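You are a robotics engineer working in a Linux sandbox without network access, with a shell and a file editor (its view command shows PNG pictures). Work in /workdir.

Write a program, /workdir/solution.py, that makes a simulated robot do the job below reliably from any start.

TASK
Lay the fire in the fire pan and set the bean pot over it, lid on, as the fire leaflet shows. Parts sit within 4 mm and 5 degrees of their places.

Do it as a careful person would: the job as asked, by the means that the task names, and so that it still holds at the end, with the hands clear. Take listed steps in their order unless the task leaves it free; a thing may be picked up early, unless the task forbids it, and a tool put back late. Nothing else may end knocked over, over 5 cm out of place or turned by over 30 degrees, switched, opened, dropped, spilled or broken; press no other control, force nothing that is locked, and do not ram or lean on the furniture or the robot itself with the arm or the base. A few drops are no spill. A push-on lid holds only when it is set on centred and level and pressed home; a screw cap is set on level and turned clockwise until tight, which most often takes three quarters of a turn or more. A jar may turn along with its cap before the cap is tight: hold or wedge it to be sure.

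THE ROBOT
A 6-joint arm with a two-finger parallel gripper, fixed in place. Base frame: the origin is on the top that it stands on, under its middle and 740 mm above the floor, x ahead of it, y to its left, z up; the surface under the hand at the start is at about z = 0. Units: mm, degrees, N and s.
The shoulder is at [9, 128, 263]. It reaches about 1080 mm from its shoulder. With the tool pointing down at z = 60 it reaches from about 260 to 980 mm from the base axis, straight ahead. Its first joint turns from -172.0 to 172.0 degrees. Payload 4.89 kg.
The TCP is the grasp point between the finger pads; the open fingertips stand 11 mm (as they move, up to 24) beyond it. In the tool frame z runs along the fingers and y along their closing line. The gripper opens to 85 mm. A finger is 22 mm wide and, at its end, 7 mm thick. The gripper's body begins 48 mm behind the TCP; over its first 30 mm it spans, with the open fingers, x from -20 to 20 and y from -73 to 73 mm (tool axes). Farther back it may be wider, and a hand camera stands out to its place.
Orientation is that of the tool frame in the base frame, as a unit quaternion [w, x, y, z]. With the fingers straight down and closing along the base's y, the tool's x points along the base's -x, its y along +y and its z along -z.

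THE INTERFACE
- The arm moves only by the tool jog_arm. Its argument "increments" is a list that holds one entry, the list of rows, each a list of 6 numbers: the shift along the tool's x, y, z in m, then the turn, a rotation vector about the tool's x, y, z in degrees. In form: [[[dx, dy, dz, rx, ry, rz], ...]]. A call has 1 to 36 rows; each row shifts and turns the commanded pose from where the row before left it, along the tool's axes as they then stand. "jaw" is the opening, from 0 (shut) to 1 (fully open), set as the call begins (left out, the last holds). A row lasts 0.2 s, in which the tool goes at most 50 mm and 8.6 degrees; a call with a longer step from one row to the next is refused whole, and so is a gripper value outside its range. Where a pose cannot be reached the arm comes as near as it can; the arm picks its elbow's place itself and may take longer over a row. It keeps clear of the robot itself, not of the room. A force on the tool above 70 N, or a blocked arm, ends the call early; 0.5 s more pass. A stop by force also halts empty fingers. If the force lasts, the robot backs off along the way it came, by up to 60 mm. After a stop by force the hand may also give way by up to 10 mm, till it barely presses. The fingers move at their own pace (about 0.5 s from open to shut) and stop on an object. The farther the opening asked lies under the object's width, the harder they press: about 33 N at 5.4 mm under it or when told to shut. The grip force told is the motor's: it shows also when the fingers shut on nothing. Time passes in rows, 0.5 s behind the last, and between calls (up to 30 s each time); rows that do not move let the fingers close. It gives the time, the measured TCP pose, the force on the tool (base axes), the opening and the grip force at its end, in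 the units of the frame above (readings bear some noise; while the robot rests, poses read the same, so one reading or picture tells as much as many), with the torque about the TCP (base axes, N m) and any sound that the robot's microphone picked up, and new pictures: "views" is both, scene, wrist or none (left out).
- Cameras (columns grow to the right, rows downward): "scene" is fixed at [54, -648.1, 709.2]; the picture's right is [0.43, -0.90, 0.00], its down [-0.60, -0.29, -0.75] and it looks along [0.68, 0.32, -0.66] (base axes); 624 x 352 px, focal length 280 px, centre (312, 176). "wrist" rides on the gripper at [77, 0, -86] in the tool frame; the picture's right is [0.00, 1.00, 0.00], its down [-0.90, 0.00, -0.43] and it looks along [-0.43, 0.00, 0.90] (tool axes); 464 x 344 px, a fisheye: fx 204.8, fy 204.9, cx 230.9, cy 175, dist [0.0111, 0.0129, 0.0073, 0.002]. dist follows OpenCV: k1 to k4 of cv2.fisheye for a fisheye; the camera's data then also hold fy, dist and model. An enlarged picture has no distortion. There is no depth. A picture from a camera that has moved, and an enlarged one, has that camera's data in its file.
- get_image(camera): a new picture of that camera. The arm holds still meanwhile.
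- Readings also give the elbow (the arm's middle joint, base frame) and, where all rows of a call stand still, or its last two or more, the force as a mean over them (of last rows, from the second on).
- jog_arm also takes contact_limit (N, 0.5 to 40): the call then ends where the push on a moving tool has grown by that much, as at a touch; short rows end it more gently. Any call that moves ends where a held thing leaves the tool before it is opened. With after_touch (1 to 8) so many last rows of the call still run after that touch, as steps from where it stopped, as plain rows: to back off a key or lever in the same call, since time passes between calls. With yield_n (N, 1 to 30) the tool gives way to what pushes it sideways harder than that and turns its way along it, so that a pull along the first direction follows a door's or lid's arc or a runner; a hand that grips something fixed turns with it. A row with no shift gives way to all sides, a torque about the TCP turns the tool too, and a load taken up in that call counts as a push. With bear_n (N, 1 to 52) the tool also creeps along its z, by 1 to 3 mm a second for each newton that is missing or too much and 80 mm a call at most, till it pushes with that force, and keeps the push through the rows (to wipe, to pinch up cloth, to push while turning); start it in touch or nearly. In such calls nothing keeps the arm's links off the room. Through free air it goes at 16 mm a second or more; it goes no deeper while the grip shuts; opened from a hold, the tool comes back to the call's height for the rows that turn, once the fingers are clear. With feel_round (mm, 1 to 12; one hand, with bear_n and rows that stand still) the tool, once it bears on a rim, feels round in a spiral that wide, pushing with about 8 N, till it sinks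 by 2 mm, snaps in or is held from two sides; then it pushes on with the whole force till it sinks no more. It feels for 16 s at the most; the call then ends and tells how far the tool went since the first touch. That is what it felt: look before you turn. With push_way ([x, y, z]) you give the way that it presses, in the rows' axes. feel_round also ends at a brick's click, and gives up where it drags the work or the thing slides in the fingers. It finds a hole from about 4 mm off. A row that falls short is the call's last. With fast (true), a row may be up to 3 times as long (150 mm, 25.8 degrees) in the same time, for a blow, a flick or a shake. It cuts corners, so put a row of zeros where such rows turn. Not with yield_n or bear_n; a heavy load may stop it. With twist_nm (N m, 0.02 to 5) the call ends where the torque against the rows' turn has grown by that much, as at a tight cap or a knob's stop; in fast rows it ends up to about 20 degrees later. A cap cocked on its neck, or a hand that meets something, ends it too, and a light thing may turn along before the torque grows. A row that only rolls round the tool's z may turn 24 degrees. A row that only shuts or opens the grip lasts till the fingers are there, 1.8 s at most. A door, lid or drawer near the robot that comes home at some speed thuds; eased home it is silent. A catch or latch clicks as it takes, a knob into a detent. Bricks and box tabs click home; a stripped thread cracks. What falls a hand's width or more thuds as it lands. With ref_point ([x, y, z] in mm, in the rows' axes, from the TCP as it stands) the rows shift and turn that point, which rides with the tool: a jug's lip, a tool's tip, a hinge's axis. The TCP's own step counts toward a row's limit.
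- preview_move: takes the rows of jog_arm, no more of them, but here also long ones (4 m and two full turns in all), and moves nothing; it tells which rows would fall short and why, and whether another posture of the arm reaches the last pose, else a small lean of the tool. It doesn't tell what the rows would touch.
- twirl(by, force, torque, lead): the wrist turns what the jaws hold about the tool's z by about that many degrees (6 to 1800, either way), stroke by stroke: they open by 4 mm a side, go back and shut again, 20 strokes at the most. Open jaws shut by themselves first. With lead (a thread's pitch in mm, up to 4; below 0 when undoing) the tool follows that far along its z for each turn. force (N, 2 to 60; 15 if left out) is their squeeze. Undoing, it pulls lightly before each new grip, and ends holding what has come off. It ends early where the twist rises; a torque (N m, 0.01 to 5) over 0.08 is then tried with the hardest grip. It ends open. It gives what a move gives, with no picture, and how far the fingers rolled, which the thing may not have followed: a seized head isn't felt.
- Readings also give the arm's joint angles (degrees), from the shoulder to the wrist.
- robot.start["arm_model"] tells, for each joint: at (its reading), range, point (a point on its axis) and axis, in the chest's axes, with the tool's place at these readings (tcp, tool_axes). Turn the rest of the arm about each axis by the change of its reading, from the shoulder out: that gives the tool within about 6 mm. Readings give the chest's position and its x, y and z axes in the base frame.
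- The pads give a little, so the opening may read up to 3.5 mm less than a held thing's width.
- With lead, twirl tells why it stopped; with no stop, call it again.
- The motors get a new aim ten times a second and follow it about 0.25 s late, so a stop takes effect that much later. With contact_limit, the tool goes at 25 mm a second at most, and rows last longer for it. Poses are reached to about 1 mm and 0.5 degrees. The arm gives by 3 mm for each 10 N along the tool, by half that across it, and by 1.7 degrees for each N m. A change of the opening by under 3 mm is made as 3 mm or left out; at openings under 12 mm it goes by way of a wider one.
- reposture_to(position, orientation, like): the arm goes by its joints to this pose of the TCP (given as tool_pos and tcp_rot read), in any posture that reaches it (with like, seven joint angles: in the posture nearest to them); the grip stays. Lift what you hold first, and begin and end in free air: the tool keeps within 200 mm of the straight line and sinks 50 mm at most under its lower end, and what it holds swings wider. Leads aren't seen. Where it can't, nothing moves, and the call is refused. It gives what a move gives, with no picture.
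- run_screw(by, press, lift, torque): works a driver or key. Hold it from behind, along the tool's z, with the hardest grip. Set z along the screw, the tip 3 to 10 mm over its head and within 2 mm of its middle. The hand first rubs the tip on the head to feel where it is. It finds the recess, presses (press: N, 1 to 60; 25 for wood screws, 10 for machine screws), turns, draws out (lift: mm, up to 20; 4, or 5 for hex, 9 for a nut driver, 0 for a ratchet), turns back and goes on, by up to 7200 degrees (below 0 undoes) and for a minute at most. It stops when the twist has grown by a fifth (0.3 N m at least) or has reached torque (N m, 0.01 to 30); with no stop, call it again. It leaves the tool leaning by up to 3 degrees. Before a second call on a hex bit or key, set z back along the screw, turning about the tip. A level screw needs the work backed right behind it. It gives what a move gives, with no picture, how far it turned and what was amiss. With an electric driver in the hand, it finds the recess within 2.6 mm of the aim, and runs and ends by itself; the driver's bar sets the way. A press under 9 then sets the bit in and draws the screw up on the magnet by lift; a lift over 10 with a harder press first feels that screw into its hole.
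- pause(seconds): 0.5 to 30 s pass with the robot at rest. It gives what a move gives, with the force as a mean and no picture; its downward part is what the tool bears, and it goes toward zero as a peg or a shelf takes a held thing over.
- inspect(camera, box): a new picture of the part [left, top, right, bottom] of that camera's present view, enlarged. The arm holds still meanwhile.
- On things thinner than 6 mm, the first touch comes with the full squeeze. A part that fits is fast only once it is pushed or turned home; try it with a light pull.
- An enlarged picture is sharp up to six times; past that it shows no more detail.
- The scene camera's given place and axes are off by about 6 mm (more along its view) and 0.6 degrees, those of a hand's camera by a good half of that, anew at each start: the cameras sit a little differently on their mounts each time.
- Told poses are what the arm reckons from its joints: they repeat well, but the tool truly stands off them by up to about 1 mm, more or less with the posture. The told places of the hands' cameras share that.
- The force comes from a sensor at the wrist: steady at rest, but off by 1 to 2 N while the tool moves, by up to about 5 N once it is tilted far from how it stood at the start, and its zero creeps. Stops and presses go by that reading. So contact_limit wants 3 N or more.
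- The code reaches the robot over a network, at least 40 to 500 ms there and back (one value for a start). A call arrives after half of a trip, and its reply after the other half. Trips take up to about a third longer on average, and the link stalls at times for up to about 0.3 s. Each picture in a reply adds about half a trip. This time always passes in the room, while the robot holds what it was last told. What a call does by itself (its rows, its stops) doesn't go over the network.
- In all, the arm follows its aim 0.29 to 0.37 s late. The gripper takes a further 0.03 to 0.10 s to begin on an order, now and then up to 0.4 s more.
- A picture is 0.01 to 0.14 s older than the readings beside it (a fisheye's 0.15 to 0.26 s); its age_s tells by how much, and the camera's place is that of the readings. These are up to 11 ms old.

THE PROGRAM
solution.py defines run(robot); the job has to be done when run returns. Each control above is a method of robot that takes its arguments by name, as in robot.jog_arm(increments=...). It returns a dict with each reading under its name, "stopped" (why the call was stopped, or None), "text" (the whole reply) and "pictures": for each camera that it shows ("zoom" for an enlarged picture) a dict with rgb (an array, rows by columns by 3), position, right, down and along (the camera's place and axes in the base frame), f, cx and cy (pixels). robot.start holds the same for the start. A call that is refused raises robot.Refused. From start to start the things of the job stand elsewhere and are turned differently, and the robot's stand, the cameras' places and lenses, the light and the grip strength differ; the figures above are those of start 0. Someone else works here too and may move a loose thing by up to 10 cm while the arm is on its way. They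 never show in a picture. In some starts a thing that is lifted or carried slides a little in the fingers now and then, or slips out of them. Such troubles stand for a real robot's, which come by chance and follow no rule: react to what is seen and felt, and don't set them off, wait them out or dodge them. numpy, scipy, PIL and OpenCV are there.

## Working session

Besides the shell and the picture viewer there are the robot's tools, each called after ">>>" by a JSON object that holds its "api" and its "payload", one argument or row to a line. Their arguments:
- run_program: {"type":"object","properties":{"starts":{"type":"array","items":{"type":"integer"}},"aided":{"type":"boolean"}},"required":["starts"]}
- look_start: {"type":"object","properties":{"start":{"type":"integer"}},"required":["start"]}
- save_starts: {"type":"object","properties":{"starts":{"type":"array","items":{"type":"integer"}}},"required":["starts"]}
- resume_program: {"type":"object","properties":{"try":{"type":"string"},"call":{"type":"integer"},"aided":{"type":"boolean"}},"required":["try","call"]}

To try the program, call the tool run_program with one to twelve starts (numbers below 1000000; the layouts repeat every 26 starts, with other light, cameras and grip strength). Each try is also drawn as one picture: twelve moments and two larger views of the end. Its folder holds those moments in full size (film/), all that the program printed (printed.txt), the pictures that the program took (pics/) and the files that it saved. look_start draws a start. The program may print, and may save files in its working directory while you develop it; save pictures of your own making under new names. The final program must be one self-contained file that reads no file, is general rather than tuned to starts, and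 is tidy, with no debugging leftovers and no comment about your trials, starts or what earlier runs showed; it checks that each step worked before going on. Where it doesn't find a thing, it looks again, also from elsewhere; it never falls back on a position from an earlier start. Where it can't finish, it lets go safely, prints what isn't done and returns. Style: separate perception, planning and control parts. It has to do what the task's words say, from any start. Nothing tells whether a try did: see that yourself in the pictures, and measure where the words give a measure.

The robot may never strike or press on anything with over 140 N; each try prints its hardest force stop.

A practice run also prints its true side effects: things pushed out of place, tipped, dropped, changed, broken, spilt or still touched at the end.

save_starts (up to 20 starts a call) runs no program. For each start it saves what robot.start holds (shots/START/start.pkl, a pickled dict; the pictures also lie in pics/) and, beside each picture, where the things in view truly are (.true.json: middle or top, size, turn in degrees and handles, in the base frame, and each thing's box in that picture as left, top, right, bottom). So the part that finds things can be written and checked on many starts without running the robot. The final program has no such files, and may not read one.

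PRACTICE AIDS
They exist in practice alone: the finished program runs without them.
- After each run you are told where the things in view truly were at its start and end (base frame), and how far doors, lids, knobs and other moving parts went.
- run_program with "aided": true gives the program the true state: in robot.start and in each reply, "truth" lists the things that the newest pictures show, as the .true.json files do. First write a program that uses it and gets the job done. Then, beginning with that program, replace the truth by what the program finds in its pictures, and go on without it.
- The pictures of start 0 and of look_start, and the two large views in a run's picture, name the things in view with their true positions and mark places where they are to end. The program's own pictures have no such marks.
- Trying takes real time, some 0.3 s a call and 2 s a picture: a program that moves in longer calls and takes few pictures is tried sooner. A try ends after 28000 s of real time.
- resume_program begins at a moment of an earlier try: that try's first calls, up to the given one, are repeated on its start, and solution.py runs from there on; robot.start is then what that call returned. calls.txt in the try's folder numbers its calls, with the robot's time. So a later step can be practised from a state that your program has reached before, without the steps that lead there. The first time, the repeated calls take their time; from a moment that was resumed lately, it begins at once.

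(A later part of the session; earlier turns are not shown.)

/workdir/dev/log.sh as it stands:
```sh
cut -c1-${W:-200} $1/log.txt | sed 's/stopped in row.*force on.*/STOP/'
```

>>> {"api": "run_program", "payload": {
  "starts": [21,5,1,7],
  "aided": true
}}

```text
start 21: the program ran to its end; ended at 1003 s after 510 calls; force stops 0; side effects: none; picture: runs/018_start21/film.png
truly, at the start (base frame, mm): fire grate middle [750.0, 93.0, 18.0], turned 0.0 degrees; fire starter middle [446.0, -156.0, 27.0], turned -177.0 degrees; kindling stick middle [545.0, -89.0, 21.0], turned 0.0 degrees; kindling stick middle [537.0, -167.0, 19.0], turned -14.0 degrees; kindling stick middle [747.0, -6.0, 21.0], turned -6.0 degrees; kindling stick middle [731.0, -82.0, 21.0], turned -15.0 degrees; kindling stick middle [705.0, -168.0, 20.0], turned 22.0 degrees; kindling stick middle [907.0, 54.0, 21.0], turned 157.0 degrees; kindling stick middle [910.0, -67.0, 21.0], turned 160.0 degrees; kindling stick middle [960.0, -157.0, 21.0], turned -3.0 degrees; steel leg middle [380.0, -17.0, 76.0], turned 0.0 degrees; steel leg middle [380.0, 38.0, 76.0], turned 0.0 degrees; steel leg middle [380.0, 93.0, 76.0], turned 0.0 degrees; steel leg middle [380.0, 148.0, 76.0], turned 0.0 degrees; pot ring middle [230.0, 73.0, 25.0], turned 0.0 degrees; blue bean pot middle [915.0, 163.0, 40.0], turned 79.0 degrees
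truly, at the end (base frame, mm): fire grate middle [545.0, 63.0, 22.0], turned 0.0 degrees; kindling stick middle [546.0, 103.0, 36.0], turned 0.0 degrees; kindling stick middle [506.0, 63.0, 54.0], turned -90.0 degrees; kindling stick middle [545.0, 23.0, 36.0], turned 0.0 degrees; kindling stick middle [580.0, 81.0, 54.0], turned -83.0 degrees; kindling stick middle [494.0, 31.0, 72.0], turned -14.0 degrees; kindling stick middle [536.0, 112.0, 72.0], turned -173.0 degrees; kindling stick middle [547.0, 55.0, 90.0], turned 50.0 degrees; kindling stick middle [478.0, 72.0, 90.0], turned -120.0 degrees; steel leg middle [628.0, -20.0, 80.0], turned 0.0 degrees; steel leg middle [629.0, 146.0, 80.0], turned 31.0 degrees; steel leg middle [462.0, 146.0, 80.0], turned 0.0 degrees; steel leg middle [461.0, -20.0, 80.0], turned -27.0 degrees; pot ring middle [522.0, 59.0, 103.0], turned 0.0 degrees; blue bean pot middle [915.0, 163.0, 40.0], turned 79.0 degrees; blue pot lid middle [295.0, -132.0, 31.0], turned 75.0 degrees

start 5: the program ran to its end; ended at 538 s after 324 calls; force stops 0; side effects: none; picture: runs/018_start5/film.png
truly, at the start (base frame, mm): fire grate middle [667.0, -465.0, 18.0], turned -45.0 degrees; fire starter middle [318.0, -498.0, 22.0], turned -74.0 degrees; kindling stick middle [197.0, -382.0, 9.0], turned 135.0 degrees; kindling stick middle [383.0, -455.0, 21.0], turned 118.0 degrees; kindling stick middle [566.0, -552.0, 21.0], turned -45.0 degrees; kindling stick middle [531.0, -586.0, 21.0], turned -45.0 degrees; kindling stick middle [474.0, -661.0, 9.0], turned 137.0 degrees; kindling stick middle [677.0, -663.0, 21.0], turned -45.0 degrees; kindling stick middle [642.0, -697.0, 21.0], turned -45.0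 degrees; kindling stick middle [607.0, -732.0, 21.0], turned -45.0 degrees; steel leg middle [327.0, -281.0, 76.0], turned -45.0 degrees; steel leg middle [366.0, -242.0, 76.0], turned -45.0 degrees; steel leg middle [405.0, -203.0, 76.0], turned -45.0 degrees; steel leg middle [444.0, -164.0, 76.0], turned -45.0 degrees; pot ring middle [285.0, -111.0, 25.0], turned -45.0 degrees; blue bean pot middle [812.0, -561.0, 40.0], turned -171.0 degrees
truly, at the end (base frame, mm): fire grate middle [500.0, -340.0, 22.0], turned -45.0 degrees; kindling stick middle [529.0, -369.0, 90.0], turned -135.0 degrees; kindling stick middle [529.0, -312.0, 36.0], turned 135.0 degrees; kindling stick middle [472.0, -368.0, 36.0], turned -45.0 degrees; kindling stick middle [472.0, -312.0, 54.0], turned -135.0 degrees; kindling stick middle [471.0, -313.0, 90.0], turned -135.0 degrees; kindling stick middle [529.0, -368.0, 54.0], turned -135.0 degrees; kindling stick middle [472.0, -369.0, 72.0], turned -45.0 degrees; kindling stick middle [529.0, -313.0, 72.0], turned -45.0 degrees; steel leg middle [501.0, -458.0, 80.0], turned -44.0 degrees; steel leg middle [618.0, -341.0, 80.0], turned -44.0 degrees; steel leg middle [501.0, -224.0, 80.0], turned -44.0 degrees; steel leg middle [383.0, -341.0, 80.0], turned -75.0 degrees; pot ring middle [499.0, -341.0, 130.0], turned -45.0 degrees; blue bean pot middle [500.0, -341.0, 162.0], turned -135.0 degrees; blue pot lid middle [501.0, -342.0, 202.0], turned -14.0 degrees

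start 1: the program ran to its end; ended at 469 s after 321 calls; force stops 0; side effects: none; picture: runs/018_start1/film.png
truly, at the start (base frame, mm): fire grate middle [750.0, 193.0, 18.0], turned 0.0 degrees; fire starter middle [509.0, -89.0, 15.0], turned -6.0 degrees; kindling stick middle [521.0, 22.0, 21.0], turned -177.0 degrees; kindling stick middle [419.0, -58.0, 21.0], turned 168.0 degrees; kindling stick middle [740.0, 60.0, 21.0], turned 0.0 degrees; kindling stick middle [891.0, 129.0, 21.0], turned 13.0 degrees; kindling stick middle [740.0, -38.0, 21.0], turned 0.0 degrees; kindling stick middle [945.0, 50.0, 21.0], turned 174.0 degrees; kindling stick middle [897.0, 11.0, 21.0], turned 0.0 degrees; kindling stick middle [897.0, -38.0, 21.0], turned 0.0 degrees; steel leg middle [380.0, 83.0, 76.0], turned 0.0 degrees; steel leg middle [380.0, 138.0, 76.0], turned 0.0 degrees; steel leg middle [380.0, 193.0, 76.0], turned 0.0 degrees; steel leg middle [380.0, 248.0, 76.0], turned 0.0 degrees; pot ring middle [230.0, 173.0, 25.0], turned 0.0 degrees; blue bean pot middle [902.0, 249.0, 40.0], turned -1.0 degrees
truly, at the end (base frame, mm): fire grate middle [545.0, 163.0, 22.0], turned 0.0 degrees; kindling stick middle [545.0, 203.0, 36.0], turned -180.0 degrees; kindling stick middle [506.0, 164.0, 54.0], turned -90.0 degrees; kindling stick middle [544.0, 123.0, 36.0], turned 0.0 degrees; kindling stick middle [545.0, 123.0, 72.0], turned 0.0 degrees; kindling stick middle [585.0, 164.0, 54.0], turned 90.0 degrees; kindling stick middle [505.0, 163.0, 90.0], turned -90.0 degrees; kindling stick middle [544.0, 203.0, 72.0], turned 0.0 degrees; kindling stick middle [585.0, 162.0, 90.0], turned 90.0 degrees; steel leg middle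 [628.0, 80.0, 80.0], turned 1.0 degrees; steel leg middle [462.0, 246.0, 80.0], turned 0.0 degrees; steel leg middle [462.0, 81.0, 80.0], turned -30.0 degrees; pot ring middle [544.0, 163.0, 130.0], turned 0.0 degrees; blue bean pot middle [545.0, 165.0, 162.0], turned -90.0 degrees; blue pot lid middle [545.0, 166.0, 202.0], turned 139.0 degrees; fire pan middle [545.0, 163.0, 30.0], turned 0.0 degrees

start 7: the program crashed; ended at 307 s after 200 calls; force stops 9, the hardest at 96 N; side effects: bf grate is still touched; bf stick0 is still touched; bf stick1 is still touched; picture: runs/018_start7/film.png
truly, at the start (base frame, mm): fire grate middle [800.0, 193.0, 18.0], turned 0.0 degrees; fire starter middle [370.0, -97.0, 15.0], turned 152.0 degrees; kindling stick middle [561.0, -41.0, 21.0], turned -27.0 degrees; kindling stick middle [419.0, -2.0, 21.0], turned 12.0 degrees; kindling stick middle [957.0, 66.0, 21.0], turned 179.0 degrees; kindling stick middle [790.0, 11.0, 21.0], turned 0.0 degrees; kindling stick middle [777.0, -86.0, 9.0], turned 174.0 degrees; kindling stick middle [687.0, -19.0, 21.0], turned 89.0 degrees; kindling stick middle [947.0, 11.0, 21.0], turned 0.0 degrees; kindling stick middle [942.0, -54.0, 21.0], turned -156.0 degrees; steel leg middle [430.0, 83.0, 76.0], turned 0.0 degrees; steel leg middle [430.0, 138.0, 76.0], turned 0.0 degrees; steel leg middle [430.0, 193.0, 76.0], turned 0.0 degrees; steel leg middle [430.0, 248.0, 76.0], turned 0.0 degrees; pot ring middle [280.0, 173.0, 25.0], turned 0.0 degrees; blue bean pot middle [945.0, 217.0, 40.0], turned -18.0 degrees
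truly, at the end (base frame, mm): fire grate middle [596.0, 162.0, 21.0], turned 1.0 degrees; fire starter middle [595.0, 162.0, 42.0], turned -89.0 degrees; kindling stick middle [496.0, 122.0, 41.0], turned 5.0 degrees; kindling stick middle [596.0, 122.0, 49.0], turned 0.0 degrees; kindling stick middle [957.0, 66.0, 21.0], turned 179.0 degrees; kindling stick middle [790.0, 11.0, 21.0], turned 0.0 degrees; kindling stick middle [777.0, -86.0, 9.0], turned 174.0 degrees; kindling stick middle [596.0, 203.0, 36.0], turned -179.0 degrees; kindling stick middle [947.0, 11.0, 21.0], turned 0.0 degrees; kindling stick middle [942.0, -54.0, 21.0], turned -156.0 degrees; pot ring middle [280.0, 173.0, 25.0], turned 0.0 degrees; blue bean pot middle [945.0, 217.0, 40.0], turned -18.0 degrees; blue pot lid middle [265.0, -4.0, 31.0], turned 0.0 degrees; green work board middle [595.0, 108.0, 17.0], turned 0.0 degrees; fire pan middle [595.0, 163.0, 30.0], turned 0.0 degrees; fire leaflet middle [587.0, 432.0, 133.0], turned 8.0 degrees
Traceback (most recent call last):
  File "solution.py", line 1597, in build
    self.lay(step)
    ~~~~~~~~^^^^^^
  File "solution.py", line 1565, in lay
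    raise Trouble("it does not go into its place")
<run_path>.Trouble: it does not go into its place

During handling of the above exception, another exception occurred:

Traceback (most recent call last):
  File "solution.py", line 1741, in run
    _run(Spy())
    ~~~~^^^^^^^
  File "solution.py", line 1608, in run
    Builder(robot).build()
    ~~~~~~~~~~~~~~~~~~~~^^
  File "solution.py", line 1601, in build
    self.recover(step, trouble)
    ~~~~~~~~~~~~^^^^^^^^^^^^^^^
  File "solution.py", line 1586, in recover
    self.set_aside(self.planner.free_spot(self.held.moved(self.arm.pose)))
    ~~~~~~~~~~~~~~^^^^^^^^^^^^^^^^^^^^^^^^^^^^^^^^^^^^^^^^^^^^^^^^^^^^^^^^
  File "solution.py", line 1547, in set_aside
    spin = self.approach(spot, 20)
  File "solution.py", line 1542, in approach
    raise Trouble("there is no room for the hand at its place")
<run_path>.Trouble: there is no room for the hand at its place
```

```bash
cd /workdir && W=230 sh dev/log.sh runs/018_start7
```

```text
  calibrate 7 [595.16 161.96  12.  ] yaw 0.3 tilt 0.0 [ 4.16  0.19 -2.25] [ 0.16  0.52 -0.1 ]
  update: [('grate', 800, 193, 12), ('ring', 279, 171, 21), ('pot', 946, 216, 12), ('lid', 265, -7, 12), ('stick', 689, -22, 21), ('stick', 792, 10, 21), ('stick', 944, -55, 21), ('stick', 948, 11, 21), ('stick', 958, 66, 21), ('s
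  update: [('grate', 800, 193, 12), ('ring', 279, 171, 21), ('pot', 946, 216, 12), ('lid', 265, -7, 12), ('stick', 689, -22, 21), ('stick', 792, 10, 21), ('stick', 944, -55, 21), ('stick', 948, 11, 21), ('stick', 958, 66, 21), ('s
== grate t=65.8 cpu=39: [800.15 193.02  12.  ] yaw 0.4 tilt 0.0 grip at [-0.   -0.   18.97] lean 0 open 78 joints [764.9   73.91 -85.85]
  [1] confirm grate True [798.76 191.62  12.  ] yaw 0.5 tilt 0.0 sup [0.94] | est-true [-1.24 -1.38 -0.5 ] 0.5
  [2] confirm grate True [798.92 191.32  12.  ] yaw 0.3 tilt 0.0 sup [0.93, 0.97] | est-true [-1.08 -1.68 -0.5 ] 0.3
    touch 10 True t=79.8 at [798.8 190.9  30.7] err [-0.39 -0.94 -0.35] w=78.0 F=[-0.4 -0.3  1.2]
    shut 1 True t=81.7 at [798.3 191.2  30.7] err [-0.89 -0.64 -0.35] w=69.5 F=[-0.93 -0.3   1.67]
  inhand grate share 0.89 shift [0.01 0.57 0.06] rot [ 0.01 -0.08 -0.3 ] world [594.15 161.38  47.24] yaw 0.5 tilt 0.1 | est-true [ 0.14 -0.62  0.74] 0.5
  [3] drift [-0.71 -0.39]
  inhand grate share 0.87 shift [ 0.12 -0.14 -0.58] rot [ 0.09  0.03 -0.  ] world [594.09 161.07  31.22] yaw 0.5 tilt 0.2 | est-true [ 0.07 -0.93  0.72] 0.5
  [4] drift [-0.32 -0.6 ]
    touch 12 False t=91.9 at [594.6 160.6  34.5] err [-1.02 -0.47  6.29] w=69.5 F=[-0.5  0.4 -4.8]
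  proud 0.3
  [5] LAID grate share 0.92 off [-0.74 -0.8 ] yaw 0.2 | est-true [-0.57 -0.85 -0.5 ] 0.5
== starter t=94.8 cpu=40: [371.98 -98.64  15.  ] yaw 61.8 tilt 0.0 grip at [ 0.   -0.   12.64] lean 0 open 50 joints [327.21 152.23  76.44]
  [6] confirm starter True [369.97 -98.66  15.  ] yaw 62.5 tilt 0.0 sup [0.87] | est-true [-0.03 -1.66  0.  ] 0.5
  [7] confirm starter True [370.32 -97.99  15.  ] yaw 62.6 tilt 0.0 sup [0.71, 0.93] | est-true [ 0.32 -0.99  0.  ] 0.6
    touch 10 True t=107.0 at [369.4 -98.   26.9] err [-1.11  0.08 -1.08] w=50.0 F=[-0.6  0.6  0.9]
    shut 1 True t=109.0 at [369.4 -98.   26.7] err [-1.11  0.08 -1.28] w=30.0 F=[-0.48  0.56  0.85]
  inhand starter share 0.92 shift [ 0.22 -0.87 -0.16] rot [ 0.08 -0.   -0.05] world [594.21 161.07  66.66] yaw -179.6 tilt 0.2 | est-true [ 1.21 -0.93  0.66] -0.6
  [8] drift [0. 0.]
  inhand starter share 0.92 shift [ 0.18 -0.11 -0.27] rot [ 0.11 -0.07 -0.02] world [594.11 161.76  50.13] yaw -179.7 tilt 0.2 | est-true [ 0.11 -1.24  0.13] -0.7
  [9] drift [0. 0.]
    touch 7 False t=120.0 at [595.9 162.4  54. ] err [-0.22 -0.61  6.22] w=30.0 F=[-1.2  0.5  1.6]
  proud 0.5
  [10] LAID starter share 0.95 off [-0.47 -0.19] yaw 0.4 | est-true [ 0.69 -0.23 -0.  ] -0.2
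== stick t=123.0 cpu=42: [688.71 -21.71  21.  ] yaw 89.1 tilt 0.0 grip at [-32.   -0.   18.8] lean 0 open 36 joints [630.48 101.7   73.77]
  [11] confirm stick True [687.94 -20.42  21.  ] yaw 89.1 tilt 0.0 sup [0.95] | est-true [ 0.94 -1.42  0.  ] 0.1
  [12] confirm stick True [687.49 -19.75  21.  ] yaw 89.0 tilt 0.0 sup [0.94, 0.92] | est-true [ 0.49 -0.75  0.  ] -0.0
    touch 10 True t=133.2 at [685.7 -51.7  39.2] err [-1.22  0.04 -0.6 ] w=36.0 F=[-0.2 -0.1  1.7]
    shut 1 True t=134.5 at [685.7 -51.7  39.2] err [-1.22  0.04 -0.6 ] w=18.0 F=[-0.47  0.59  2.36]
  inhand stick share 0.86 shift [ 1.01 -0.79 -0.73] rot [-0.01  0.08 -0.13] world [592.92 201.42  61.63] yaw -179.5 tilt 0.4 | est-true [-0.08 -0.58  0.63] 0.5
  [13] drift [0. 0.]
  inhand stick share 0.86 shift [ 0.16  0.02 -0.61] rot [-0.05  0.09  0.02] world [594.77 201.93  45.04] yaw -179.5 tilt 0.4 | est-true [-0.23 -1.07  1.04] 0.5
  [14] drift [0. 0.]
    touch 7 False t=144.8 at [627.8 202.8  54.3] err [-0.99 -0.08  7.26] w=18.0 F=[-0.3  0.5  1.7]
  proud 1.3
  [15] LAID stick share 0.88 off [ 0.34 -0.27] yaw 0.3 | est-true [ 0.25 -1.31  0.  ] 0.7
== stick t=147.7 cpu=44: [561.22 -42.12  21.  ] yaw 154.1 tilt 0.0 grip at [-32.   -0.   18.8] lean 0 open 36 joints [532.96 118.89   5.33]
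  [16] confirm stick True [560.22 -42.44  21.  ] yaw 153.6 tilt 0.0 sup [0.96] | est-true [-0.78 -1.44  0.  ] 0.6
  [17] confirm stick True [561.09 -41.58  21.  ] yaw 153.7 tilt 0.0 sup [0.73, 0.89] | est-true [ 0.09 -0.58  0.  ] 0.7
    touch 10 True t=156.8 at [589.6 -56.4  38.8] err [-0.63 -0.41 -1.41] w=36.0 F=[-0.8  0.5  0.7]
    shut 1 True t=158.2 at [589.6 -56.4  38.8] err [-0.63 -0.41 -1.41] w=18.0 F=[-0.64  0.19  0.85]
  inhand stick share 0.86 shift [ 0.17 -0.92 -0.69] rot [-0.    0.03 -0.16] world [594.52 121.09  61.46] yaw -179.5 tilt 0.5 | est-true [ 0.52 -0.91  2.46] 0.5
  [18] drift [0. 0.]
  inhand stick share 0.86 shift [ 0.06  0.34 -0.26] rot [ 0.11 -0.02 -0.04] world [594.63 121.69  44.7 ] yaw -179.5 tilt 0.3 | est-true [ 0.63 -0.31  2.7 ] 0.5
  [19] drift [0. 0.]
    touch 7 False t=167.3 at [627.3 122.6  54.1] err [-0.99  0.01  7.24] w=18.0 F=[-0.6 -0.1  2.4]
  proud 1.2
  [20] LAID stick share 0.17 off [-9.4  -5.96] yaw 0.5 | est-true [ -9.97 -87.06  -0.  ] -0.1
TROUBLE a stick of layer 1 it does not lie true
== stick t=170.3 cpu=46: [586.03 115.94  36.  ] yaw -179.1 tilt 0.0 grip at [-40.   -0.   18.8] lean 0 open 36 joints [577.9  111.02  -2.64]
  [21] confirm stick False [586.03 115.94  36.  ] yaw -179.1 tilt 0.0 sup [-0.05] | est-true [ -9.97 -87.06  -0.  ] -0.1
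  update: [('ring', 279, 171, 21), ('pot', 946, 216, 12), ('lid', 265, -7, 12), ('stick', 792, 10, 21), ('stick', 944, -55, 21), ('stick', 948, 11, 21), ('stick', 958, 66, 21), ('stick', 780, -88, 9), ('leg', 430, 137, 12), ('leg'
  update: [('ring', 279, 171, 21), ('pot', 946, 216, 12), ('lid', 265, -7, 12), ('stick', 792, 10, 21), ('stick', 944, -55, 21), ('stick', 948, 11, 21), ('stick', 958, 66, 21), ('stick', 780, -88, 9), ('leg', 430, 137, 12), ('leg'
TROUBLE a stick of layer 1 it is no longer where it was
== stick t=189.6 cpu=55: [418.74  -3.61  21.  ] yaw 12.0 tilt 0.0 grip at [32.   0.  18.8] lean 0 open 36 joints [390.06 142.12 -31.64]
  [22] confirm stick True [417.68  -2.96  21.  ] yaw 11.9 tilt 0.0 sup [0.95] | est-true [-1.32 -0.96  0.  ] -0.1
  [23] confirm stick True [418.99  -2.84  21.  ] yaw 12.0 tilt 0.0 sup [0.78, 0.93] | est-true [-0.01 -0.84  0.  ] -0.0
    touch 10 True t=203.7 at [449.7   3.6  39.6] err [-0.64 -0.22 -0.2 ] w=36.5 F=[ 0.1 -1.   1.5]
    shut 1 True t=205.0 at [449.8   3.6  39.6] err [-0.54 -0.22 -0.2 ] w=18.0 F=[-0.12 -0.86  1.84]
  inhand stick share 0.88 shift [-0.21 -0.66 -0.78] rot [ 0.15  0.03 -0.24] world [595.44 120.53  62.38] yaw 0.6 tilt 0.1 | est-true [ 0.44 -0.47  2.38] 0.6
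  [24] drift [0. 0.]
  inhand stick share 0.84 shift [ 0.33 -0.34 -4.63] rot [-0.23  6.09 -0.08] world [594.95 121.42  51.23] yaw 0.5 tilt 6.4 | est-true [-0.05 -0.58  2.23] 0.5
  [25] drift [0. 0.]
    touch 8 False t=214.8 at [625.8 122.8  58.3] err [ 0.31 -0.18 14.18] w=18.0 F=[0.  0.2 3. ]
  proud 5.8
  [26] LAID stick share 0.72 off [ 2.33 -1.24] yaw 1.7 | est-true [  1.73  -2.27 -10.  ] 2.1
TROUBLE a stick of layer 1 it does not lie true
== stick t=218.2 cpu=57: [597.73 120.73  36.  ] yaw 2.1 tilt 0.0 grip at [32.   0.  18.8] lean 0 open 36 joints [582.61 110.2   -3.31]
  [27] confirm stick True [593.67 126.28  36.  ] yaw -3.8 tilt 0.0 sup [0.65] | est-true [ -2.33   3.28 -10.  ] -3.8
  [28] confirm stick True [595.44 122.6   36.  ] yaw 0.3 tilt 0.0 sup [0.39, 0.78] | est-true [ -0.56  -0.4  -10.  ] 0.3
    touch 10 True t=226.2 at [626.7 122.7  55.1] err [-1.45 -0.1  -0.1 ] w=36.0 F=[0.1 0.3 1.6]
    shut 1 True t=227.5 at [627.7 122.5  55.3] err [-0.45 -0.3   0.1 ] w=18.0 F=[-0.74 -0.13  1.89]
  inhand stick share 0.82 shift [  0.54  -0.68 -10.78] rot [-0.04  8.69 -0.26] world [593.88 121.36  70.92] yaw 0.4 tilt 8.2 | est-true [-0.12 -0.64  0.92] 0.4
  [29] drift [0. 0.]
  inhand stick share 0.80 shift [-1.95 -0.09 -7.23] rot [-0.29  4.49  0.04] world [595.3  121.66  53.21] yaw 0.4 tilt 4.7 | est-true [-0.7  -0.34  5.21] 0.4
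  [30] drift [0. 0.]
    touch 10 False t=234.9 at [624.6 122.4  53.3] err [-0.79 -0.38 20.25] w=18.0 F=[0.  1.  3.1]
  proud 9.4
  inhand stick share 0.80 shift [-2.59  0.36 -4.2 ] rot [-0.11  6.39  0.01] world [596.87 122.49  50.4 ] yaw 0.2 tilt 6.4 | est-true [-0.13 -0.51  4.4 ] 0.2
  [31] drift [0. 0.]
    touch 11 False t=240.1 at [621.9 123.3  52.8] err [-0.89  1.13 22.65] w=18.0 F=[-1.2  0.2  4. ]
  proud 10.6
  inhand stick share 0.84 shift [-1.03 -0.18 -1.74] rot [0.14 7.13 0.2 ] world [595.46 122.56  48.56] yaw 0.1 tilt 7.4 | est-true [-1.54 -0.44  2.56] 0.1
  [32] drift [0. 0.]
    touch 11 False t=244.9 at [620.9 122.7  53.6] err [-5.17  0.   22.88] w=18.0 F=[-2.5  1.2  3.2]
  proud 10.1
  inhand stick share 0.80 shift [-2.82  0.23 -3.01] rot [ 0.19  5.05 -0.05] world [597.05 121.77  50.01] yaw 0.3 tilt 4.9 | est-true [-0.95 -0.23  3.01] 0.3
  [33] drift [0. 0.]
    touch 12 False t=250.2 at [619.2 122.1  53.3] err [ 3.1  -0.34 25.38] w=18.0 F=[0.5 1.8 4.1]
  proud 11.6
  inhand stick share 0.84 shift [-3.53 -0.14 -2.56] rot [ 0.19  4.74 -0.16] world [596.99 121.6   51.54] yaw 0.5 tilt 4.5 | est-true [-0.01 -0.4   3.54] 0.5
  [34] drift [0. 0.]
    touch 13 False t=255.3 at [618.1 122.5  52.9] err [-1.56 -2.26 31.71] w=18.0 F=[-0.3  1.3  3.7]
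  proud 13.4
  inhand stick share 0.87 shift [-1.52 -0.37 -0.71] rot [-0.37  4.01 -0.17] world [596.28 121.56  50.66] yaw 0.6 tilt 4.0 | est-true [-0.72 -1.44  2.66] 0.6
  [35] drift [0. 0.]
    touch 12 False t=260.4 at [616.  122.6  52.4] err [-0.98  1.71 33.9 ] w=18.0 F=[-1.3  2.4  7.2]
  proud 12.9
  inhand stick share 0.80 shift [-3.27  0.6  -3.9 ] rot [-0.09  3.75  0.05] world [594.88 122.15  53.79] yaw 0.4 tilt 3.6 | est-true [-1.12 -0.85  4.79] 0.4
  [36] drift [0. 0.]
    jog 2 False t=264.8 at [615.5 122.5  51.8] err [-1.21 -0.97 18.05] w=18.0 F=[-4.7  2.4 10.4] REPLY STOP
    touch 15 False t=266.0 at [615.8 122.7  51.8] err [-0.42 -0.79 21.94] w=18.0 F=[-0.4  2.9  3.1]
  proud 15.9
    jog 1 False t=268.6 at [616.2 122.8  52. ] err [-0.75  0.63 13.4 ] w=18.0 F=[-1.2  2.7  4.3] REPLY STOP
  inhand stick share 0.88 shift [-2.22 -0.6  -1.13] rot [0.31 0.69 0.11] world [595.4  121.94  54.43] yaw 0.1 tilt 0.5 | est-true [-1.6  -1.06  5.43] 0.1
  [37] drift [0. 0.]
    jog 2 False t=270.3 at [616.5 122.4  52. ] err [-0.46  0.8  14.26] w=18.0 F=[-0.5  2.6  3.9] REPLY STOP
    touch 17 False t=271.6 at [616.5 122.4  52. ] err [-0.46  0.8  24.26] w=18.0 F=[-0.9  2.8  3.1]
  proud 18.3
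  inhand stick share 0.88 shift [-0.59  0.04 -0.22] rot [-0.    0.2  -0.02] world [595.97 121.64  54.81] yaw 0.3 tilt 0.7 | est-true [-1.03 -0.36  5.81] 0.3
  [38] drift [0. 0.]
    jog 2 False t=275.8 at [616.5 122.5  51.9] err [-2.17 -0.33 31.49] w=18.0 F=[-0.7  2.6  7.2] REPLY STOP
    touch 17 False t=277.1 at [616.4 122.5  52. ] err [-2.37 -0.35 24.77] w=18.0 F=[-0.8  2.1  3.1]
  proud 18.8
  inhand stick share 0.89 shift [-0.06  0.04  0.14] rot [ 0.02 -0.1  -0.1 ] world [596.01 121.68  54.75] yaw 0.3 tilt 0.6 | est-true [-0.99 -0.32  5.75] 0.3
  [39] drift [0. 0.]
    jog 2 False t=281.3 at [616.2 122.5  51.9] err [ 3.42 -0.3  32.48] w=18.0 F=[-0.6  2.2  7.5] REPLY STOP
    touch 17 False t=282.6 at [616.2 122.5  52. ] err [ 3.18 -0.29 24.75] w=18.0 F=[-0.3  2.6  3.5]
  proud 18.8
  inhand stick share 0.89 shift [ 0.15  0.04 -0.15] rot [ 0.01  0.16 -0.  ] world [595.6  121.72  54.75] yaw 0.3 tilt 0.7 | est-true [-1.4  -0.28  5.75] 0.3
  [40] drift [0. 0.]
    jog 2 False t=286.9 at [616.1 122.5  51.9] err [-1.19 -2.69 32.37] w=18.0 F=[0.1 1.8 7.9] REPLY STOP
    touch 17 False t=288.2 at [616.1 122.6  52. ] err [-1.33 -2.58 24.69] w=18.0 F=[-0.4  2.3  3.5]
  proud 18.7
  inhand stick share 0.88 shift [-0.1   0.1   0.02] rot [ 0.04 -0.06 -0.05] world [595.59 121.82  54.8 ] yaw 0.3 tilt 0.7 | est-true [-1.41 -0.18  5.8 ] 0.3
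  [41] drift [0. 0.]
    jog 2 False t=292.4 at [616.  122.4  51.9] err [ 1.28  2.13 32.32] w=18.0 F=[-1.   3.   7.2] REPLY STOP
    touch 17 False t=293.8 at [616.  122.4  52. ] err [ 1.45  2.17 24.76] w=18.0 F=[-0.2  2.3  3.3]
  proud 18.8
  inhand stick share 0.88 shift [-0.13 -0.24  0.05] rot [ 0.15  0.02 -0.07] world [595.62 121.51  54.86] yaw 0.1 tilt 0.7 | est-true [-1.38 -0.49  5.86] 0.1
  [42] drift [0. 0.]
    jog 2 False t=297.9 at [615.9 122.5  51.9] err [ 1.3  -2.94 32.52] w=18.0 F=[-0.8  2.2  8.9] REPLY STOP
    touch 17 False t=299.2 at [615.8 122.5  52. ] err [ 1.38 -2.85 24.81] w=18.0 F=[-0.6  2.3  3.4]
  proud 18.8
  inhand stick share 0.88 shift [ 0.06 -0.01 -0.11] rot [ 0.04 -0.04 -0.1 ] world [595.3  121.52  54.89] yaw 0.1 tilt 0.7 | est-true [-0.7  -0.48  5.89] 0.1
  [43] drift [0. 0.]
    jog 2 False t=303.4 at [615.8 122.4  51.9] err [-1.88  1.78 32.67] w=18.0 F=[-0.6  2.9  8. ] REPLY STOP
    touch 17 False t=304.8 at [615.8 122.4  52. ] err [-1.54  1.89 24.86] w=18.0 F=[-0.5  2.3  3.3]
  proud 18.9
TROUBLE a stick of layer 1 it does not go into its place
  SPOT [595.37   5.08  20.95] yaw 0.3 tilt 0.0
Traceback (most recent call last):
  File "solution.py", line 1597, in build
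    self.lay(step)
    ~~~~~~~~^^^^^^
  File "solution.py", line 1565, in lay
    raise Trouble("it does not go into its place")
<run_path>.Trouble: it does not go into its place

During handling of the above exception, another exception occurred:

Traceback (most recent call last):
  File "solution.py", line 1741, in run
    _run(Spy())
    ~~~~^^^^^^^
  File "solution.py", line 1608, in run
    Builder(robot).build()
    ~~~~~~~~~~~~~~~~~~~~^^
  File "solution.py", line 1601, in build
    self.recover(step, trouble)
    ~~~~~~~~~~~~^^^^^^^^^^^^^^^
  File "solution.py", line 1586, in recover
    self.set_aside(self.planner.free_spot(self.held.moved(self.arm.pose)))
    ~~~~~~~~~~~~~~^^^^^^^^^^^^^^^^^^^^^^^^^^^^^^^^^^^^^^^^^^^^^^^^^^^^^^^^
  File "solution.py", line 1547, in set_aside
    spin = self.approach(spot, 20)
  File "solution.py", line 1542, in approach
    raise Trouble("there is no room for the hand at its place")
<run_path>.Trouble: there is no room for the hand at its place

SCORE gra 1.5/1 sta 1.0/1 sti 1.0/1 sti 13.1/0 sti ? sti ? sti ? sti ? sti ? sti ? leg ? leg ? leg ? leg ? rin ? pot ? lid ?
```

```bash
cd /workdir && W=200 sh dev/log.sh runs/018_start21 | head -150
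```

```text
  calibrate 7 [545.97  62.89  12.01] yaw 0.0 tilt 0.0 [0.75 0.89 3.4 ] [ 0.2  -0.35 -0.31]
  update: [('grate', 752, 93, 12), ('ring', 231, 74, 21), ('pot', 916, 162, 12), ('lid', 297, -132, 12), ('stick', 749, -7, 21), ('stick', 733, -84, 21), ('stick', 912, -68, 21), ('stick', 707, -170, 
== grate t=26.1 cpu=32: [751.57  92.74  12.  ] yaw -0.0 tilt 0.0 grip at [ 0.    0.   18.97] lean 0 open 78 joints [697.76  88.66  86.6 ]
  [1] confirm grate True [751.34  92.13  12.  ] yaw 0.1 tilt 0.0 sup [0.92] | est-true [ 1.34 -0.87 -0.5 ] 0.1
  [2] confirm grate True [751.13  92.5   12.  ] yaw 0.1 tilt 0.0 sup [0.93, 0.95] | est-true [ 1.13 -0.5  -0.5 ] 0.1
    touch 10 True t=65.2 at [751.3  92.5  31.1] err [ 0.17  0.37 -0.25] w=78.0 F=[-0.3 -0.2  0.1]
    shut 1 True t=67.0 at [750.4  92.4  30.8] err [-0.73  0.27 -0.55] w=69.5 F=[-2.3   0.82  1.21]
  inhand grate share 0.89 shift [-0.04  1.79 -0.5 ] rot [-0.14 -0.06 -0.03] world [547.44  63.08  47.8 ] yaw 0.0 tilt 0.3 | est-true [1.41 0.08 0.3 ] 0.0
  [3] drift [0.72 0.06]
  inhand grate share 0.89 shift [ 0.11 -0.08  0.18] rot [-0.03 -0.11 -0.14] world [546.77  63.59  30.82] yaw 0.2 tilt 0.3 | est-true [ 1.74 -0.4   0.32] 0.2
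  [4] drift [ 0.66 -0.06]
    touch 12 False t=76.4 at [544.8  62.6  35.3] err [-0.17 -0.11  6.5 ] w=69.5 F=[-0.1  0.  -6. ]
  proud 0.5
  [5] LAID grate share 0.88 off [ 0.45 -0.52] yaw 0.1 | est-true [ 1.42 -0.63 -0.49] 0.1
== starter t=79.2 cpu=34: [ 448.14 -156.31   27.  ] yaw 4.0 tilt 0.0 grip at [-0.    0.   12.64] lean 0 open 50 joints [418.43 137.61 -44.64]
  [6] confirm starter True [ 447.16 -155.37   27.  ] yaw 3.5 tilt 0.0 sup [0.94] | est-true [1.16 0.63 0.  ] 0.5
  [7] confirm starter True [ 447.28 -155.08   27.  ] yaw 3.4 tilt 0.0 sup [0.94, 0.95] | est-true [1.28 0.92 0.  ] 0.4
    touch 10 True t=87.7 at [ 446.6 -155.    39.6] err [-0.68  0.08 -0.04] w=50.0 F=[-0.2 -0.4 -0.1]
    shut 1 True t=89.5 at [ 447.4 -155.5   39.7] err [ 0.12 -0.42  0.06] w=30.0 F=[-0.23 -0.41  0.14]
  inhand starter share 0.92 shift [-0.04  0.29 -0.21] rot [-0.03 -0.12  0.05] world [545.77  63.91  68.12] yaw -0.2 tilt 0.4 | est-true [ 1.77 -0.09  0.12] -0.2
  [8] drift [0. 0.]
  inhand starter share 0.92 shift [-0.04  0.19 -0.29] rot [-0.03 -0.09 -0.02] world [545.88  62.3   51.2 ] yaw -0.1 tilt 0.4 | est-true [1.88 0.3  0.2 ] -0.1
  [9] drift [0. 0.]
    touch 7 False t=98.3 at [545.4  62.1  54.9] err [ 0.14 -0.32  6.87] w=30.0 F=[0.  0.  0.2]
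  proud 0.8
  [10] LAID starter share 0.95 off [ 0.34 -0.54] yaw 0.2 | est-true [1.31 0.35 0.01] 0.2
== stick t=101.0 cpu=36: [547.27 -89.23  21.  ] yaw -0.0 tilt 0.0 grip at [-32.    0.   18.8] lean 0 open 36 joints [463.93 130.29 -27.84]
  [11] confirm stick True [546.09 -88.52  21.  ] yaw 0.2 tilt 0.0 sup [0.96] | est-true [1.09 0.48 0.  ] 0.2
  [12] confirm stick True [546.21 -88.91  21.  ] yaw 0.0 tilt 0.0 sup [0.96, 0.95] | est-true [1.21 0.09 0.  ] 0.0
    touch 10 True t=111.4 at [514.8 -89.1  39.5] err [ 0.59 -0.17 -0.41] w=36.0 F=[-0.4 -0.7 -0.4]
    shut 1 True t=112.5 at [514.8 -89.1  39.7] err [ 0.59 -0.17 -0.21] w=18.0 F=[-0.38 -0.46  0.55]
  inhand stick share 0.90 shift [ 0.45  0.1  -0.16] rot [-0.01 -0.05 -0.02] world [545.47 103.57  60.96] yaw 0.0 tilt 0.1 | est-true [0.47 0.57 0.96] 0.0
  [13] drift [0. 0.]
  inhand stick share 0.90 shift [-0.19  0.35 -0.26] rot [-0.06 -0.09  0.02] world [546.46 102.82  44.82] yaw -0.0 tilt 0.1 | est-true [ 0.46 -0.18  0.82] -0.0
  [14] drift [0. 0.]
    touch 7 False t=121.0 at [515.5 102.6  54.6] err [0.98 0.15 6.43] w=18.0 F=[-0.3  0.1  1.3]
  proud 0.4
  [15] LAID stick share 0.92 off [1.21 0.05] yaw 0.1 | est-true [ 1.18 -0.06  0.01] 0.1
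== stick t=123.8 cpu=37: [748.71  -7.09  21.  ] yaw 174.8 tilt 0.0 grip at [32.  -0.  18.8] lean 0 open 36 joints [656.86  96.72  -6.91]
  [16] confirm stick True [748.05  -6.02  21.  ] yaw 174.5 tilt 0.0 sup [0.96] | est-true [ 1.05 -0.02  0.  ] 0.5
  [17] confirm stick True [747.86  -6.35  21.  ] yaw 174.5 tilt 0.0 sup [0.95, 0.95] | est-true [ 0.86 -0.35  0.  ] 0.5
    touch 10 True t=134.1 at [716.3  -3.7  39.8] err [ 0.26 -0.76 -0.01] w=36.0 F=[-0.8 -0.3 -0.2]
    shut 1 True t=135.3 at [716.2  -3.7  39.9] err [ 0.16 -0.76  0.09] w=18.0 F=[-0.96 -0.12  0.15]
  inhand stick share 0.90 shift [ 0.14  0.29 -0.13] rot [ 0.04 -0.04  0.05] world [546.45  22.39  61.31] yaw -179.8 tilt 0.3 | est-true [ 1.45 -0.61  0.31] 0.2
  [18] drift [0. 0.]
  inhand stick share 0.90 shift [-0.34 -0.09 -0.29] rot [-0.03 -0.05  0.05] world [546.39  22.6   45.3 ] yaw -179.9 tilt 0.3 | est-true [ 1.39 -0.4   0.3 ] 0.1
  [19] drift [0. 0.]
    touch 7 False t=143.7 at [514.7  22.2  54.9] err [ 0.83 -0.71  6.46] w=18.0 F=[-0.2 -0.1 -0.1]
  proud 0.5
  [20] LAID stick share 0.93 off [ 0.79 -0.08] yaw 0.3 | est-true [ 1.76 -0.19  0.01] 0.3
== stick t=146.5 cpu=41: [ 539.75 -167.26   20.92] yaw 165.9 tilt 26.1 grip at [32.  -0.  18.8] lean 26 open 36 joints [518.99 120.34 -35.89]
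  [21] confirm stick True [ 538.71 -168.     20.12] yaw 164.7 tilt 26.4 sup [0.94] | est-true [1.71 0.   1.12] -1.3
  [22] confirm stick True [ 538.52 -168.55   20.76] yaw 165.1 tilt 25.5 sup [0.94, 0.93] | est-true [ 1.52 -0.55  1.76] -0.9
    touch 10 True t=157.2 at [ 508.2 -169.9   40.9] err [ 0.51 -0.69 -0.62] w=36.0 F=[1.  1.  2.5]
    shut 1 True t=158.3 at [ 508.2 -170.    40.9] err [ 0.51 -0.79 -0.62] w=18.0 F=[0.92 0.97 2.59]
  inhand stick share 0.81 shift [1.67 1.9  0.51] rot [-0.   -0.05 -0.11] world [508.81  64.65  78.78] yaw 90.3 tilt 0.3 | est-true [ 1.81 -0.35  0.78] 0.3
  [23] drift [0. 0.]
  inhand stick share 0.88 shift [-0.04 -0.2   0.07] rot [-0.   -0.08 -0.15] world [506.2   62.31  63.22] yaw 90.4 tilt 0.2 | est-true [1.2  0.31 1.22] 0.4
  [24] drift [0. 0.]
    touch 7 False t=167.6 at [505.2  92.2  74.6] err [ 0.96 -0.36  7.41] w=18.0 F=[-0.1 -0.8  0.8]
  proud 1.4
  [25] LAID stick share 0.90 off [-0.84 -0.8 ] yaw -0.1 | est-true [ 1.77 -0.95  0.01] -0.1
== stick t=170.3 cpu=43: [732.58 -83.67  21.  ] yaw 164.4 tilt 0.0 grip at [32.  -0.  18.8] lean 0 open 36 joints [646.13  98.77  -3.04]
  [26] confirm stick True [731.67 -81.82  21.  ] yaw 164.6 tilt 0.0 sup [0.95] | est-true [0.67 0.18 0.  ] 0.6
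  [27] confirm stick True [732.57 -81.56  21.  ] yaw 164.5 tilt 0.0 sup [0.83, 0.95] | est-true [-1.43 -5.56  0.  ] 0.5
    touch 10 True t=179.7 at [702.4 -73.6  39.6] err [ 0.67 -0.57 -0.31] w=36.0 F=[ 0.3 -0.4 -0.4]
    shut 1 True t=180.8 at [702.4 -73.6  39.5] err [ 0.67 -0.57 -0.41] w=0.0 F=[ 0.23 -0.42 -0.28]
TROUBLE a stick of layer 2 the fingers did not close on it as they should
== stick t=183.1 cpu=44: [732.57 -81.56  21.  ] yaw 164.5 tilt 0.0 grip at [32.  -0.  18.8] lean 0 open 36 joints [645.87  98.82  -3.01]
  [28] confirm stick False [732.57 -81.56  21.  ] yaw 164.5 tilt 0.0 sup [0.01] | est-true [-33.43 -70.56   0.  ] 1.5
  update: [('ring', 231, 74, 21), ('pot', 916, 162, 12), ('lid', 297, -132, 12), ('stick', 912, -68, 21), ('stick', 707, -170, 18, 'T17'), ('stick', 908, 53, 21), ('stick', 962, -159, 21), ('leg', 382
TROUBLE a stick of layer 2 it is no longer where it was
== stick t=191.8 cpu=47: [767.31 -11.17  21.  ] yaw 163.1 tilt 0.0 grip at [32.  -0.  18.8] lean 0 open 36 joints [676.69  92.86   5.32]
  [29] confirm stick True [767.52 -11.01  21.  ] yaw 163.2 tilt 0.0 sup [0.96] | est-true [ 1.52 -0.01  0.  ] 0.2
  [30] confirm stick True [767.16 -10.1   21.  ] yaw 163.2 tilt 0.0 sup [0.74, 0.95] | est-true [1.16 0.9  0.  ] 0.2
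    touch 10 True t=201.9 at [737.   -0.3  39.8] err [ 0.47  0.53 -0.11] w=36.5 F=[-0.1 -0.3  0.2]
    shut 1 True t=203.0 at [737.   -0.4  39.7] err [ 0.47  0.43 -0.21] w=18.0 F=[-0.23 -0.25  0.32]
  inhand stick share 0.86 shift [ 0.04  1.44 -0.03] rot [-0.06 -0.05  0.01] world [587.71  63.16  78.31] yaw 89.9 tilt 0.4 | est-true [ 1.71 -0.84  0.31] -0.1
  [31] drift [0. 0.]
  inhand stick share 0.89 shift [ 0.33  0.38 -0.09] rot [ 0.04 -0.06  0.11] world [586.27  63.51  62.65] yaw 89.9 tilt 0.2 | est-true [ 1.27 -0.49  0.65] -0.1
  [32] drift [0. 0.]
    touch 7 False t=212.5 at [584.4  94.4  73. ] err [0.42 0.63 6.11] w=18.0 F=[-0.5  0.   1.2]
  proud 0.3
  [33] LAID stick share 0.92 off [-0.43 -0.16] yaw -0.1 | est-true [ 1.14 -0.54  0.01] -0.1
== stick t=215.2 cpu=48: [ 706.64 -169.94   18.03] yaw 23.6 tilt 17.3 grip at [ 2.83  0.   20.35] lean 16 open 36 joints [721.99  82.8  -55.1 ]
  [34] confirm stick True [ 706.56 -167.77   19.69] yaw 23.6 tilt 19.2 sup [0.93] | est-true [1.56 0.23 0.69] 1.6
  [35] confirm stick True [ 705.7  -167.68   20.19] yaw 23.3 tilt 19.3 sup [0.81, 0.92] | est-true [0.7  0.32 1.19] 1.3
    touch 10 True t=224.3 at [ 708.2 -173.2   38.6] err [-0.01  0.15 -1.17] w=36.0 F=[0.5 0.1 1.1]
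    shut 1 True t=225.5 at [ 708.3 -173.6   38.8] err [ 0.09 -0.25 -0.97] w=18.0 F=[0.76 0.18 1.18]
  inhand stick share 0.82 shift [ 0.09 -0.11 -0.02] rot [-0.07 -0.01 -0.07] world [545.67  23.03  95.96] yaw -0.1 tilt 0.4 | est-true [0.67 0.03 0.96] -0.1
  [36] drift [0. 0.]
  inhand stick share 0.82 shift [ 0.26  0.26 -0.31] rot [ 0.08 -0.03  0.08] world [545.44  23.35  80.7 ] yaw -0.0 tilt 0.1 | est-true [0.44 0.35 0.7 ] -0.0
  [37] drift [0. 0.]
    touch 7 False t=234.2 at [549.   22.9  92.2] err [-0.1   0.17  6.84] w=18.0 F=[0.2 0.1 0.6]
  proud 1.4
  [38] LAID stick share 0.87 off [-0.35 -0.39] yaw -0.3 | est-true [1.32 0.28 0.01] -0.3
== stick t=236.9 cpu=49: [908.42  52.5   21.  ] yaw 156.7 tilt 0.0 grip at [ 0.  -0.  18.8] lean 0 open 36 joints [850.04  50.3   17.74]
  [39] confirm stick True [908.3   53.88  21.  ] yaw 157.0 tilt 0.0 sup [0.94] | est-true [ 1.3  -0.12  0.  ] 0.0
  [40] confirm stick True [907.86  53.53  21.  ] yaw 156.9 tilt 0.0 sup [0.91, 0.93] | est-true [ 0.86 -0.47  0.  ] -0.1
    touch 10 True t=246.7 at [907.3  54.3  39.9] err [-0.52 -0.26  0.1 ] w=36.0 F=[-0.2 -0.1  0. ]
    shut 1 True t=247.8 at [907.3  54.3  39.9] err [-0.52 -0.26  0.1 ] w=18.0 F=[-0.46 -0.34 -0.03]
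  inhand stick share 0.87 shift [ 0.23  0.09 -0.13] rot [-0.05  0.01 -0.06] world [545.25 103.43  97.63] yaw -179.8 tilt 0.2 | est-true [1.25 0.43 0.63] 0.2
  [41] drift [0. 0.]
  inhand stick share 0.86 shift [-0.33  0.22 -0.08] rot [ 0.08 -0.    0.06] world [546.12 103.14  81.2 ] yaw -179.9 tilt 0.1 | est-true [1.12 0.14 0.2 ] 0.1
  [42] drift [0. 0.]
    touch 7 False t=257.6 at [545.3 103.   91.2] err [0.25 0.42 6.49] w=18.0 F=[-0.6  0.5  0.5]
  proud 0.5
  [43] LAID stick share 0.92 off [-0.14 -0.42] yaw 0.0 | est-true [1.12 0.31 0.01] 0.0
== stick t=260.3 cpu=50: [912.1  -67.79  21.  ] yaw 161.0 tilt 0.0 grip at [ 0.  -0.  18.8] lean 0 open 36 joints [854.8   48.68   5.47]
  [44] confirm stick True [911.65 -67.28  21.  ] yaw 160.2 tilt 0.0 sup [0.94] | est-true [ 1.65 -0.28  0.  ] 0.2
  [45] confirm stick True [910.93 -66.63  21.  ] yaw 160.1 tilt 0.0 sup [0.81, 0.94] | est-true [0.93 0.37 0.  ] 0.1
    touch 10 True t=268.7 at [910.9 -66.9  39.2] err [-0.03 -0.27 -0.81] w=36.0 F=[-0.5 -0.2 -0.1]
    shut 1 True t=269.9 at [910.8 -66.9  39.3] err [-0.13 -0.27 -0.71] w=18.0 F=[-0.53  0.04 -0.01]
  inhand stick share 0.89 shift [0.86 1.38 0.07] rot [-0.01 -0.07  0.04] world [586.75  63.53 114.83] yaw 90.0 tilt 0.1 | est-true [ 0.75 -0.47 -0.17] 0.0
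  [46] drift [0. 0.]
  inhand stick share 0.88 shift [ 0.2   0.08 -0.01] rot [-0.04  0.05  0.04] world [585.63  62.93  98.54] yaw 90.0 tilt 0.0 | est-true [ 0.63 -0.07  0.54] -0.0
  [47] drift [0. 0.]
    touch 7 False t=279.4 at [584.7  61.7 108.4] err [ 0.16 -0.06  6.13] w=18.0 F=[0.3 0.3 0.4]
  proud 0.1
  [48] LAID stick share 0.91 off [0.1  0.27] yaw 0.3 | est-true [ 1.24 -0.2   0.01] 0.3
== stick t=282.1 cpu=51: [ 962.12 -158.6    21.  ] yaw 176.4 tilt 0.0 grip at [16.  -0.  18.8] lean 0 open 36 joints [900.05  29.41 -15.09]
  [49] confirm stick True [ 960.96 -157.99   21.  ] yaw 176.8 tilt 0.0 sup [0.92] | est-true [ 0.96 -0.99  0.  ] -0.2
  [50] confirm stick True [ 960.57 -158.03   21.  ] yaw 176.8 tilt 0.0 sup [0.92, 0.92] | est-true [ 0.57 -1.03  0.  ] -0.2
    touch 10 True t=290.5 at [ 944.3 -157.6   39.3] err [-0.35 -0.5  -1.21] w=36.0 F=[-0.3 -0.5  0.1]
    shut 1 True t=291.6 at [ 944.4 -157.7   39.3] err [-0.25 -0.6  -1.21] w=18.0 F=[-0.26 -0.45  0.25]
  inhand stick share 0.82 shift [0.66 1.75 0.42] rot [ 0.23 -0.13 -0.18] world [507.48  64.79 114.4 ] yaw 90.0 tilt 0.3 | est-true [ 1.48 -0.21  0.4 ] 0.0
  [51] drift [0. 0.]
  inhand stick share 0.86 shift [ 0.42  0.14 -0.03] rot [ 0.07 -0.08 -0.18] world [505.95  63.78  98.75] yaw 90.2 tilt 0.3 | est-true [ 0.95 -0.22 -0.25] 0.2
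  [52] drift [0. 0.]
    touch 7 False t=302.4 at [504.9  78.2 108.6] err [1.04 0.25 5.7 ] w=18.0 F=[-0.9 -0.2  1.1]
  proud -0.1
  [53] LAID stick share 0.88 off [0.2  0.33] yaw -0.3 | est-true [ 1.31 -0.31  0.01] -0.3
== leg t=305.1 cpu=52: [381.39  38.32  12.  ] yaw -0.1 tilt 0.0 grip at [ -0.     0.   116.24] lean 0 open 36 joints [323.67 148.76  12.46]
  [54] confirm leg True [381.25  38.49  12.  ] yaw -0.1 tilt 0.0 sup [0.91] | est-true [1.39 0.49 0.  ] 0.0
  [55] confirm leg True [382.09  38.45  12.  ] yaw -0.1 tilt 0.0 sup [0.87, 0.93] | est-true [2.24 0.45 0.  ] -0.0
    touch 10 True t=312.9 at [382.4  39.1 127.7] err [ 0.34  1.08 -0.54] w=36.0 F=[-0.5  0.  -0.1]
    shut 1 True t=314.1 at [382.5  39.1 127.8] err [ 0.44  1.08 -0.44] w=19.5 F=[-0.35  0.07  0.06]
  inhand leg share 0.85 shift [-0.65 -2.1  -0.23] rot [ 1.05 -0.01 -0.03] world [629.88 144.26  72.82] yaw 29.8 tilt 0.8 | est-true [ 2.13 -0.76 -0.19] 0.0
  [56] drift [ 1.08 -0.38]
  inhand leg share 0.88 shift [ 0.98 -0.42  0.06] rot [ 0.26  0.15 -0.  ] world [629.1  146.12  56.34] yaw 29.7 tilt 0.3 | est-true [1.51 0.24 0.34] -0.0
  [57] drift [0.38 0.05]
    touch 28 False t=328.4 at [630.6 146.1 131.7] err [1.26 0.26 6.14] w=19.5 F=[ 0.2  0.  -0.3]
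  proud 0.1
  [58] LAID leg share 0.92 off [0.52 0.55] yaw 0.0 | est-true [ 1.61 -0.49 -0.  ] -0.0
== leg t=331.3 cpu=53: [381.42  93.91  12.  ] yaw -0.1 tilt 0.0 grip at [ -0.     0.   116.24] lean 0 open 36 joints [334.86 147.17  -7.19]
  [59] confirm leg True [380.08  93.34  12.  ] yaw -0.1 tilt 0.0 sup [0.9] | est-true [0.22 0.34 0.  ] -0.0
  [60] confirm leg True [381.54  93.81  12.  ] yaw -0.1 tilt 0.0 sup [0.56, 0.92] | est-true [1.69 0.81 0.  ] 0.0
    touch 10 True t=339.0 at [381.7  94.1 128. ] err [ 0.16  1.55 -0.28] w=36.5 F=[-0.2  0.2 -0.2]
    shut 1 True t=340.3 at [381.7  94.1 128.1] err [ 0.16  1.55 -0.18] w=19.5 F=[-0.75  0.17  0.63]
  inhand leg share 0.87 shift [ 0.09 -0.67 -0.11] rot [ 0.55  0.05 -0.03] world [463.02 146.96  72.11] yaw -0.2 tilt 0.5 | est-true [2.35 0.44 0.11] 0.0
```

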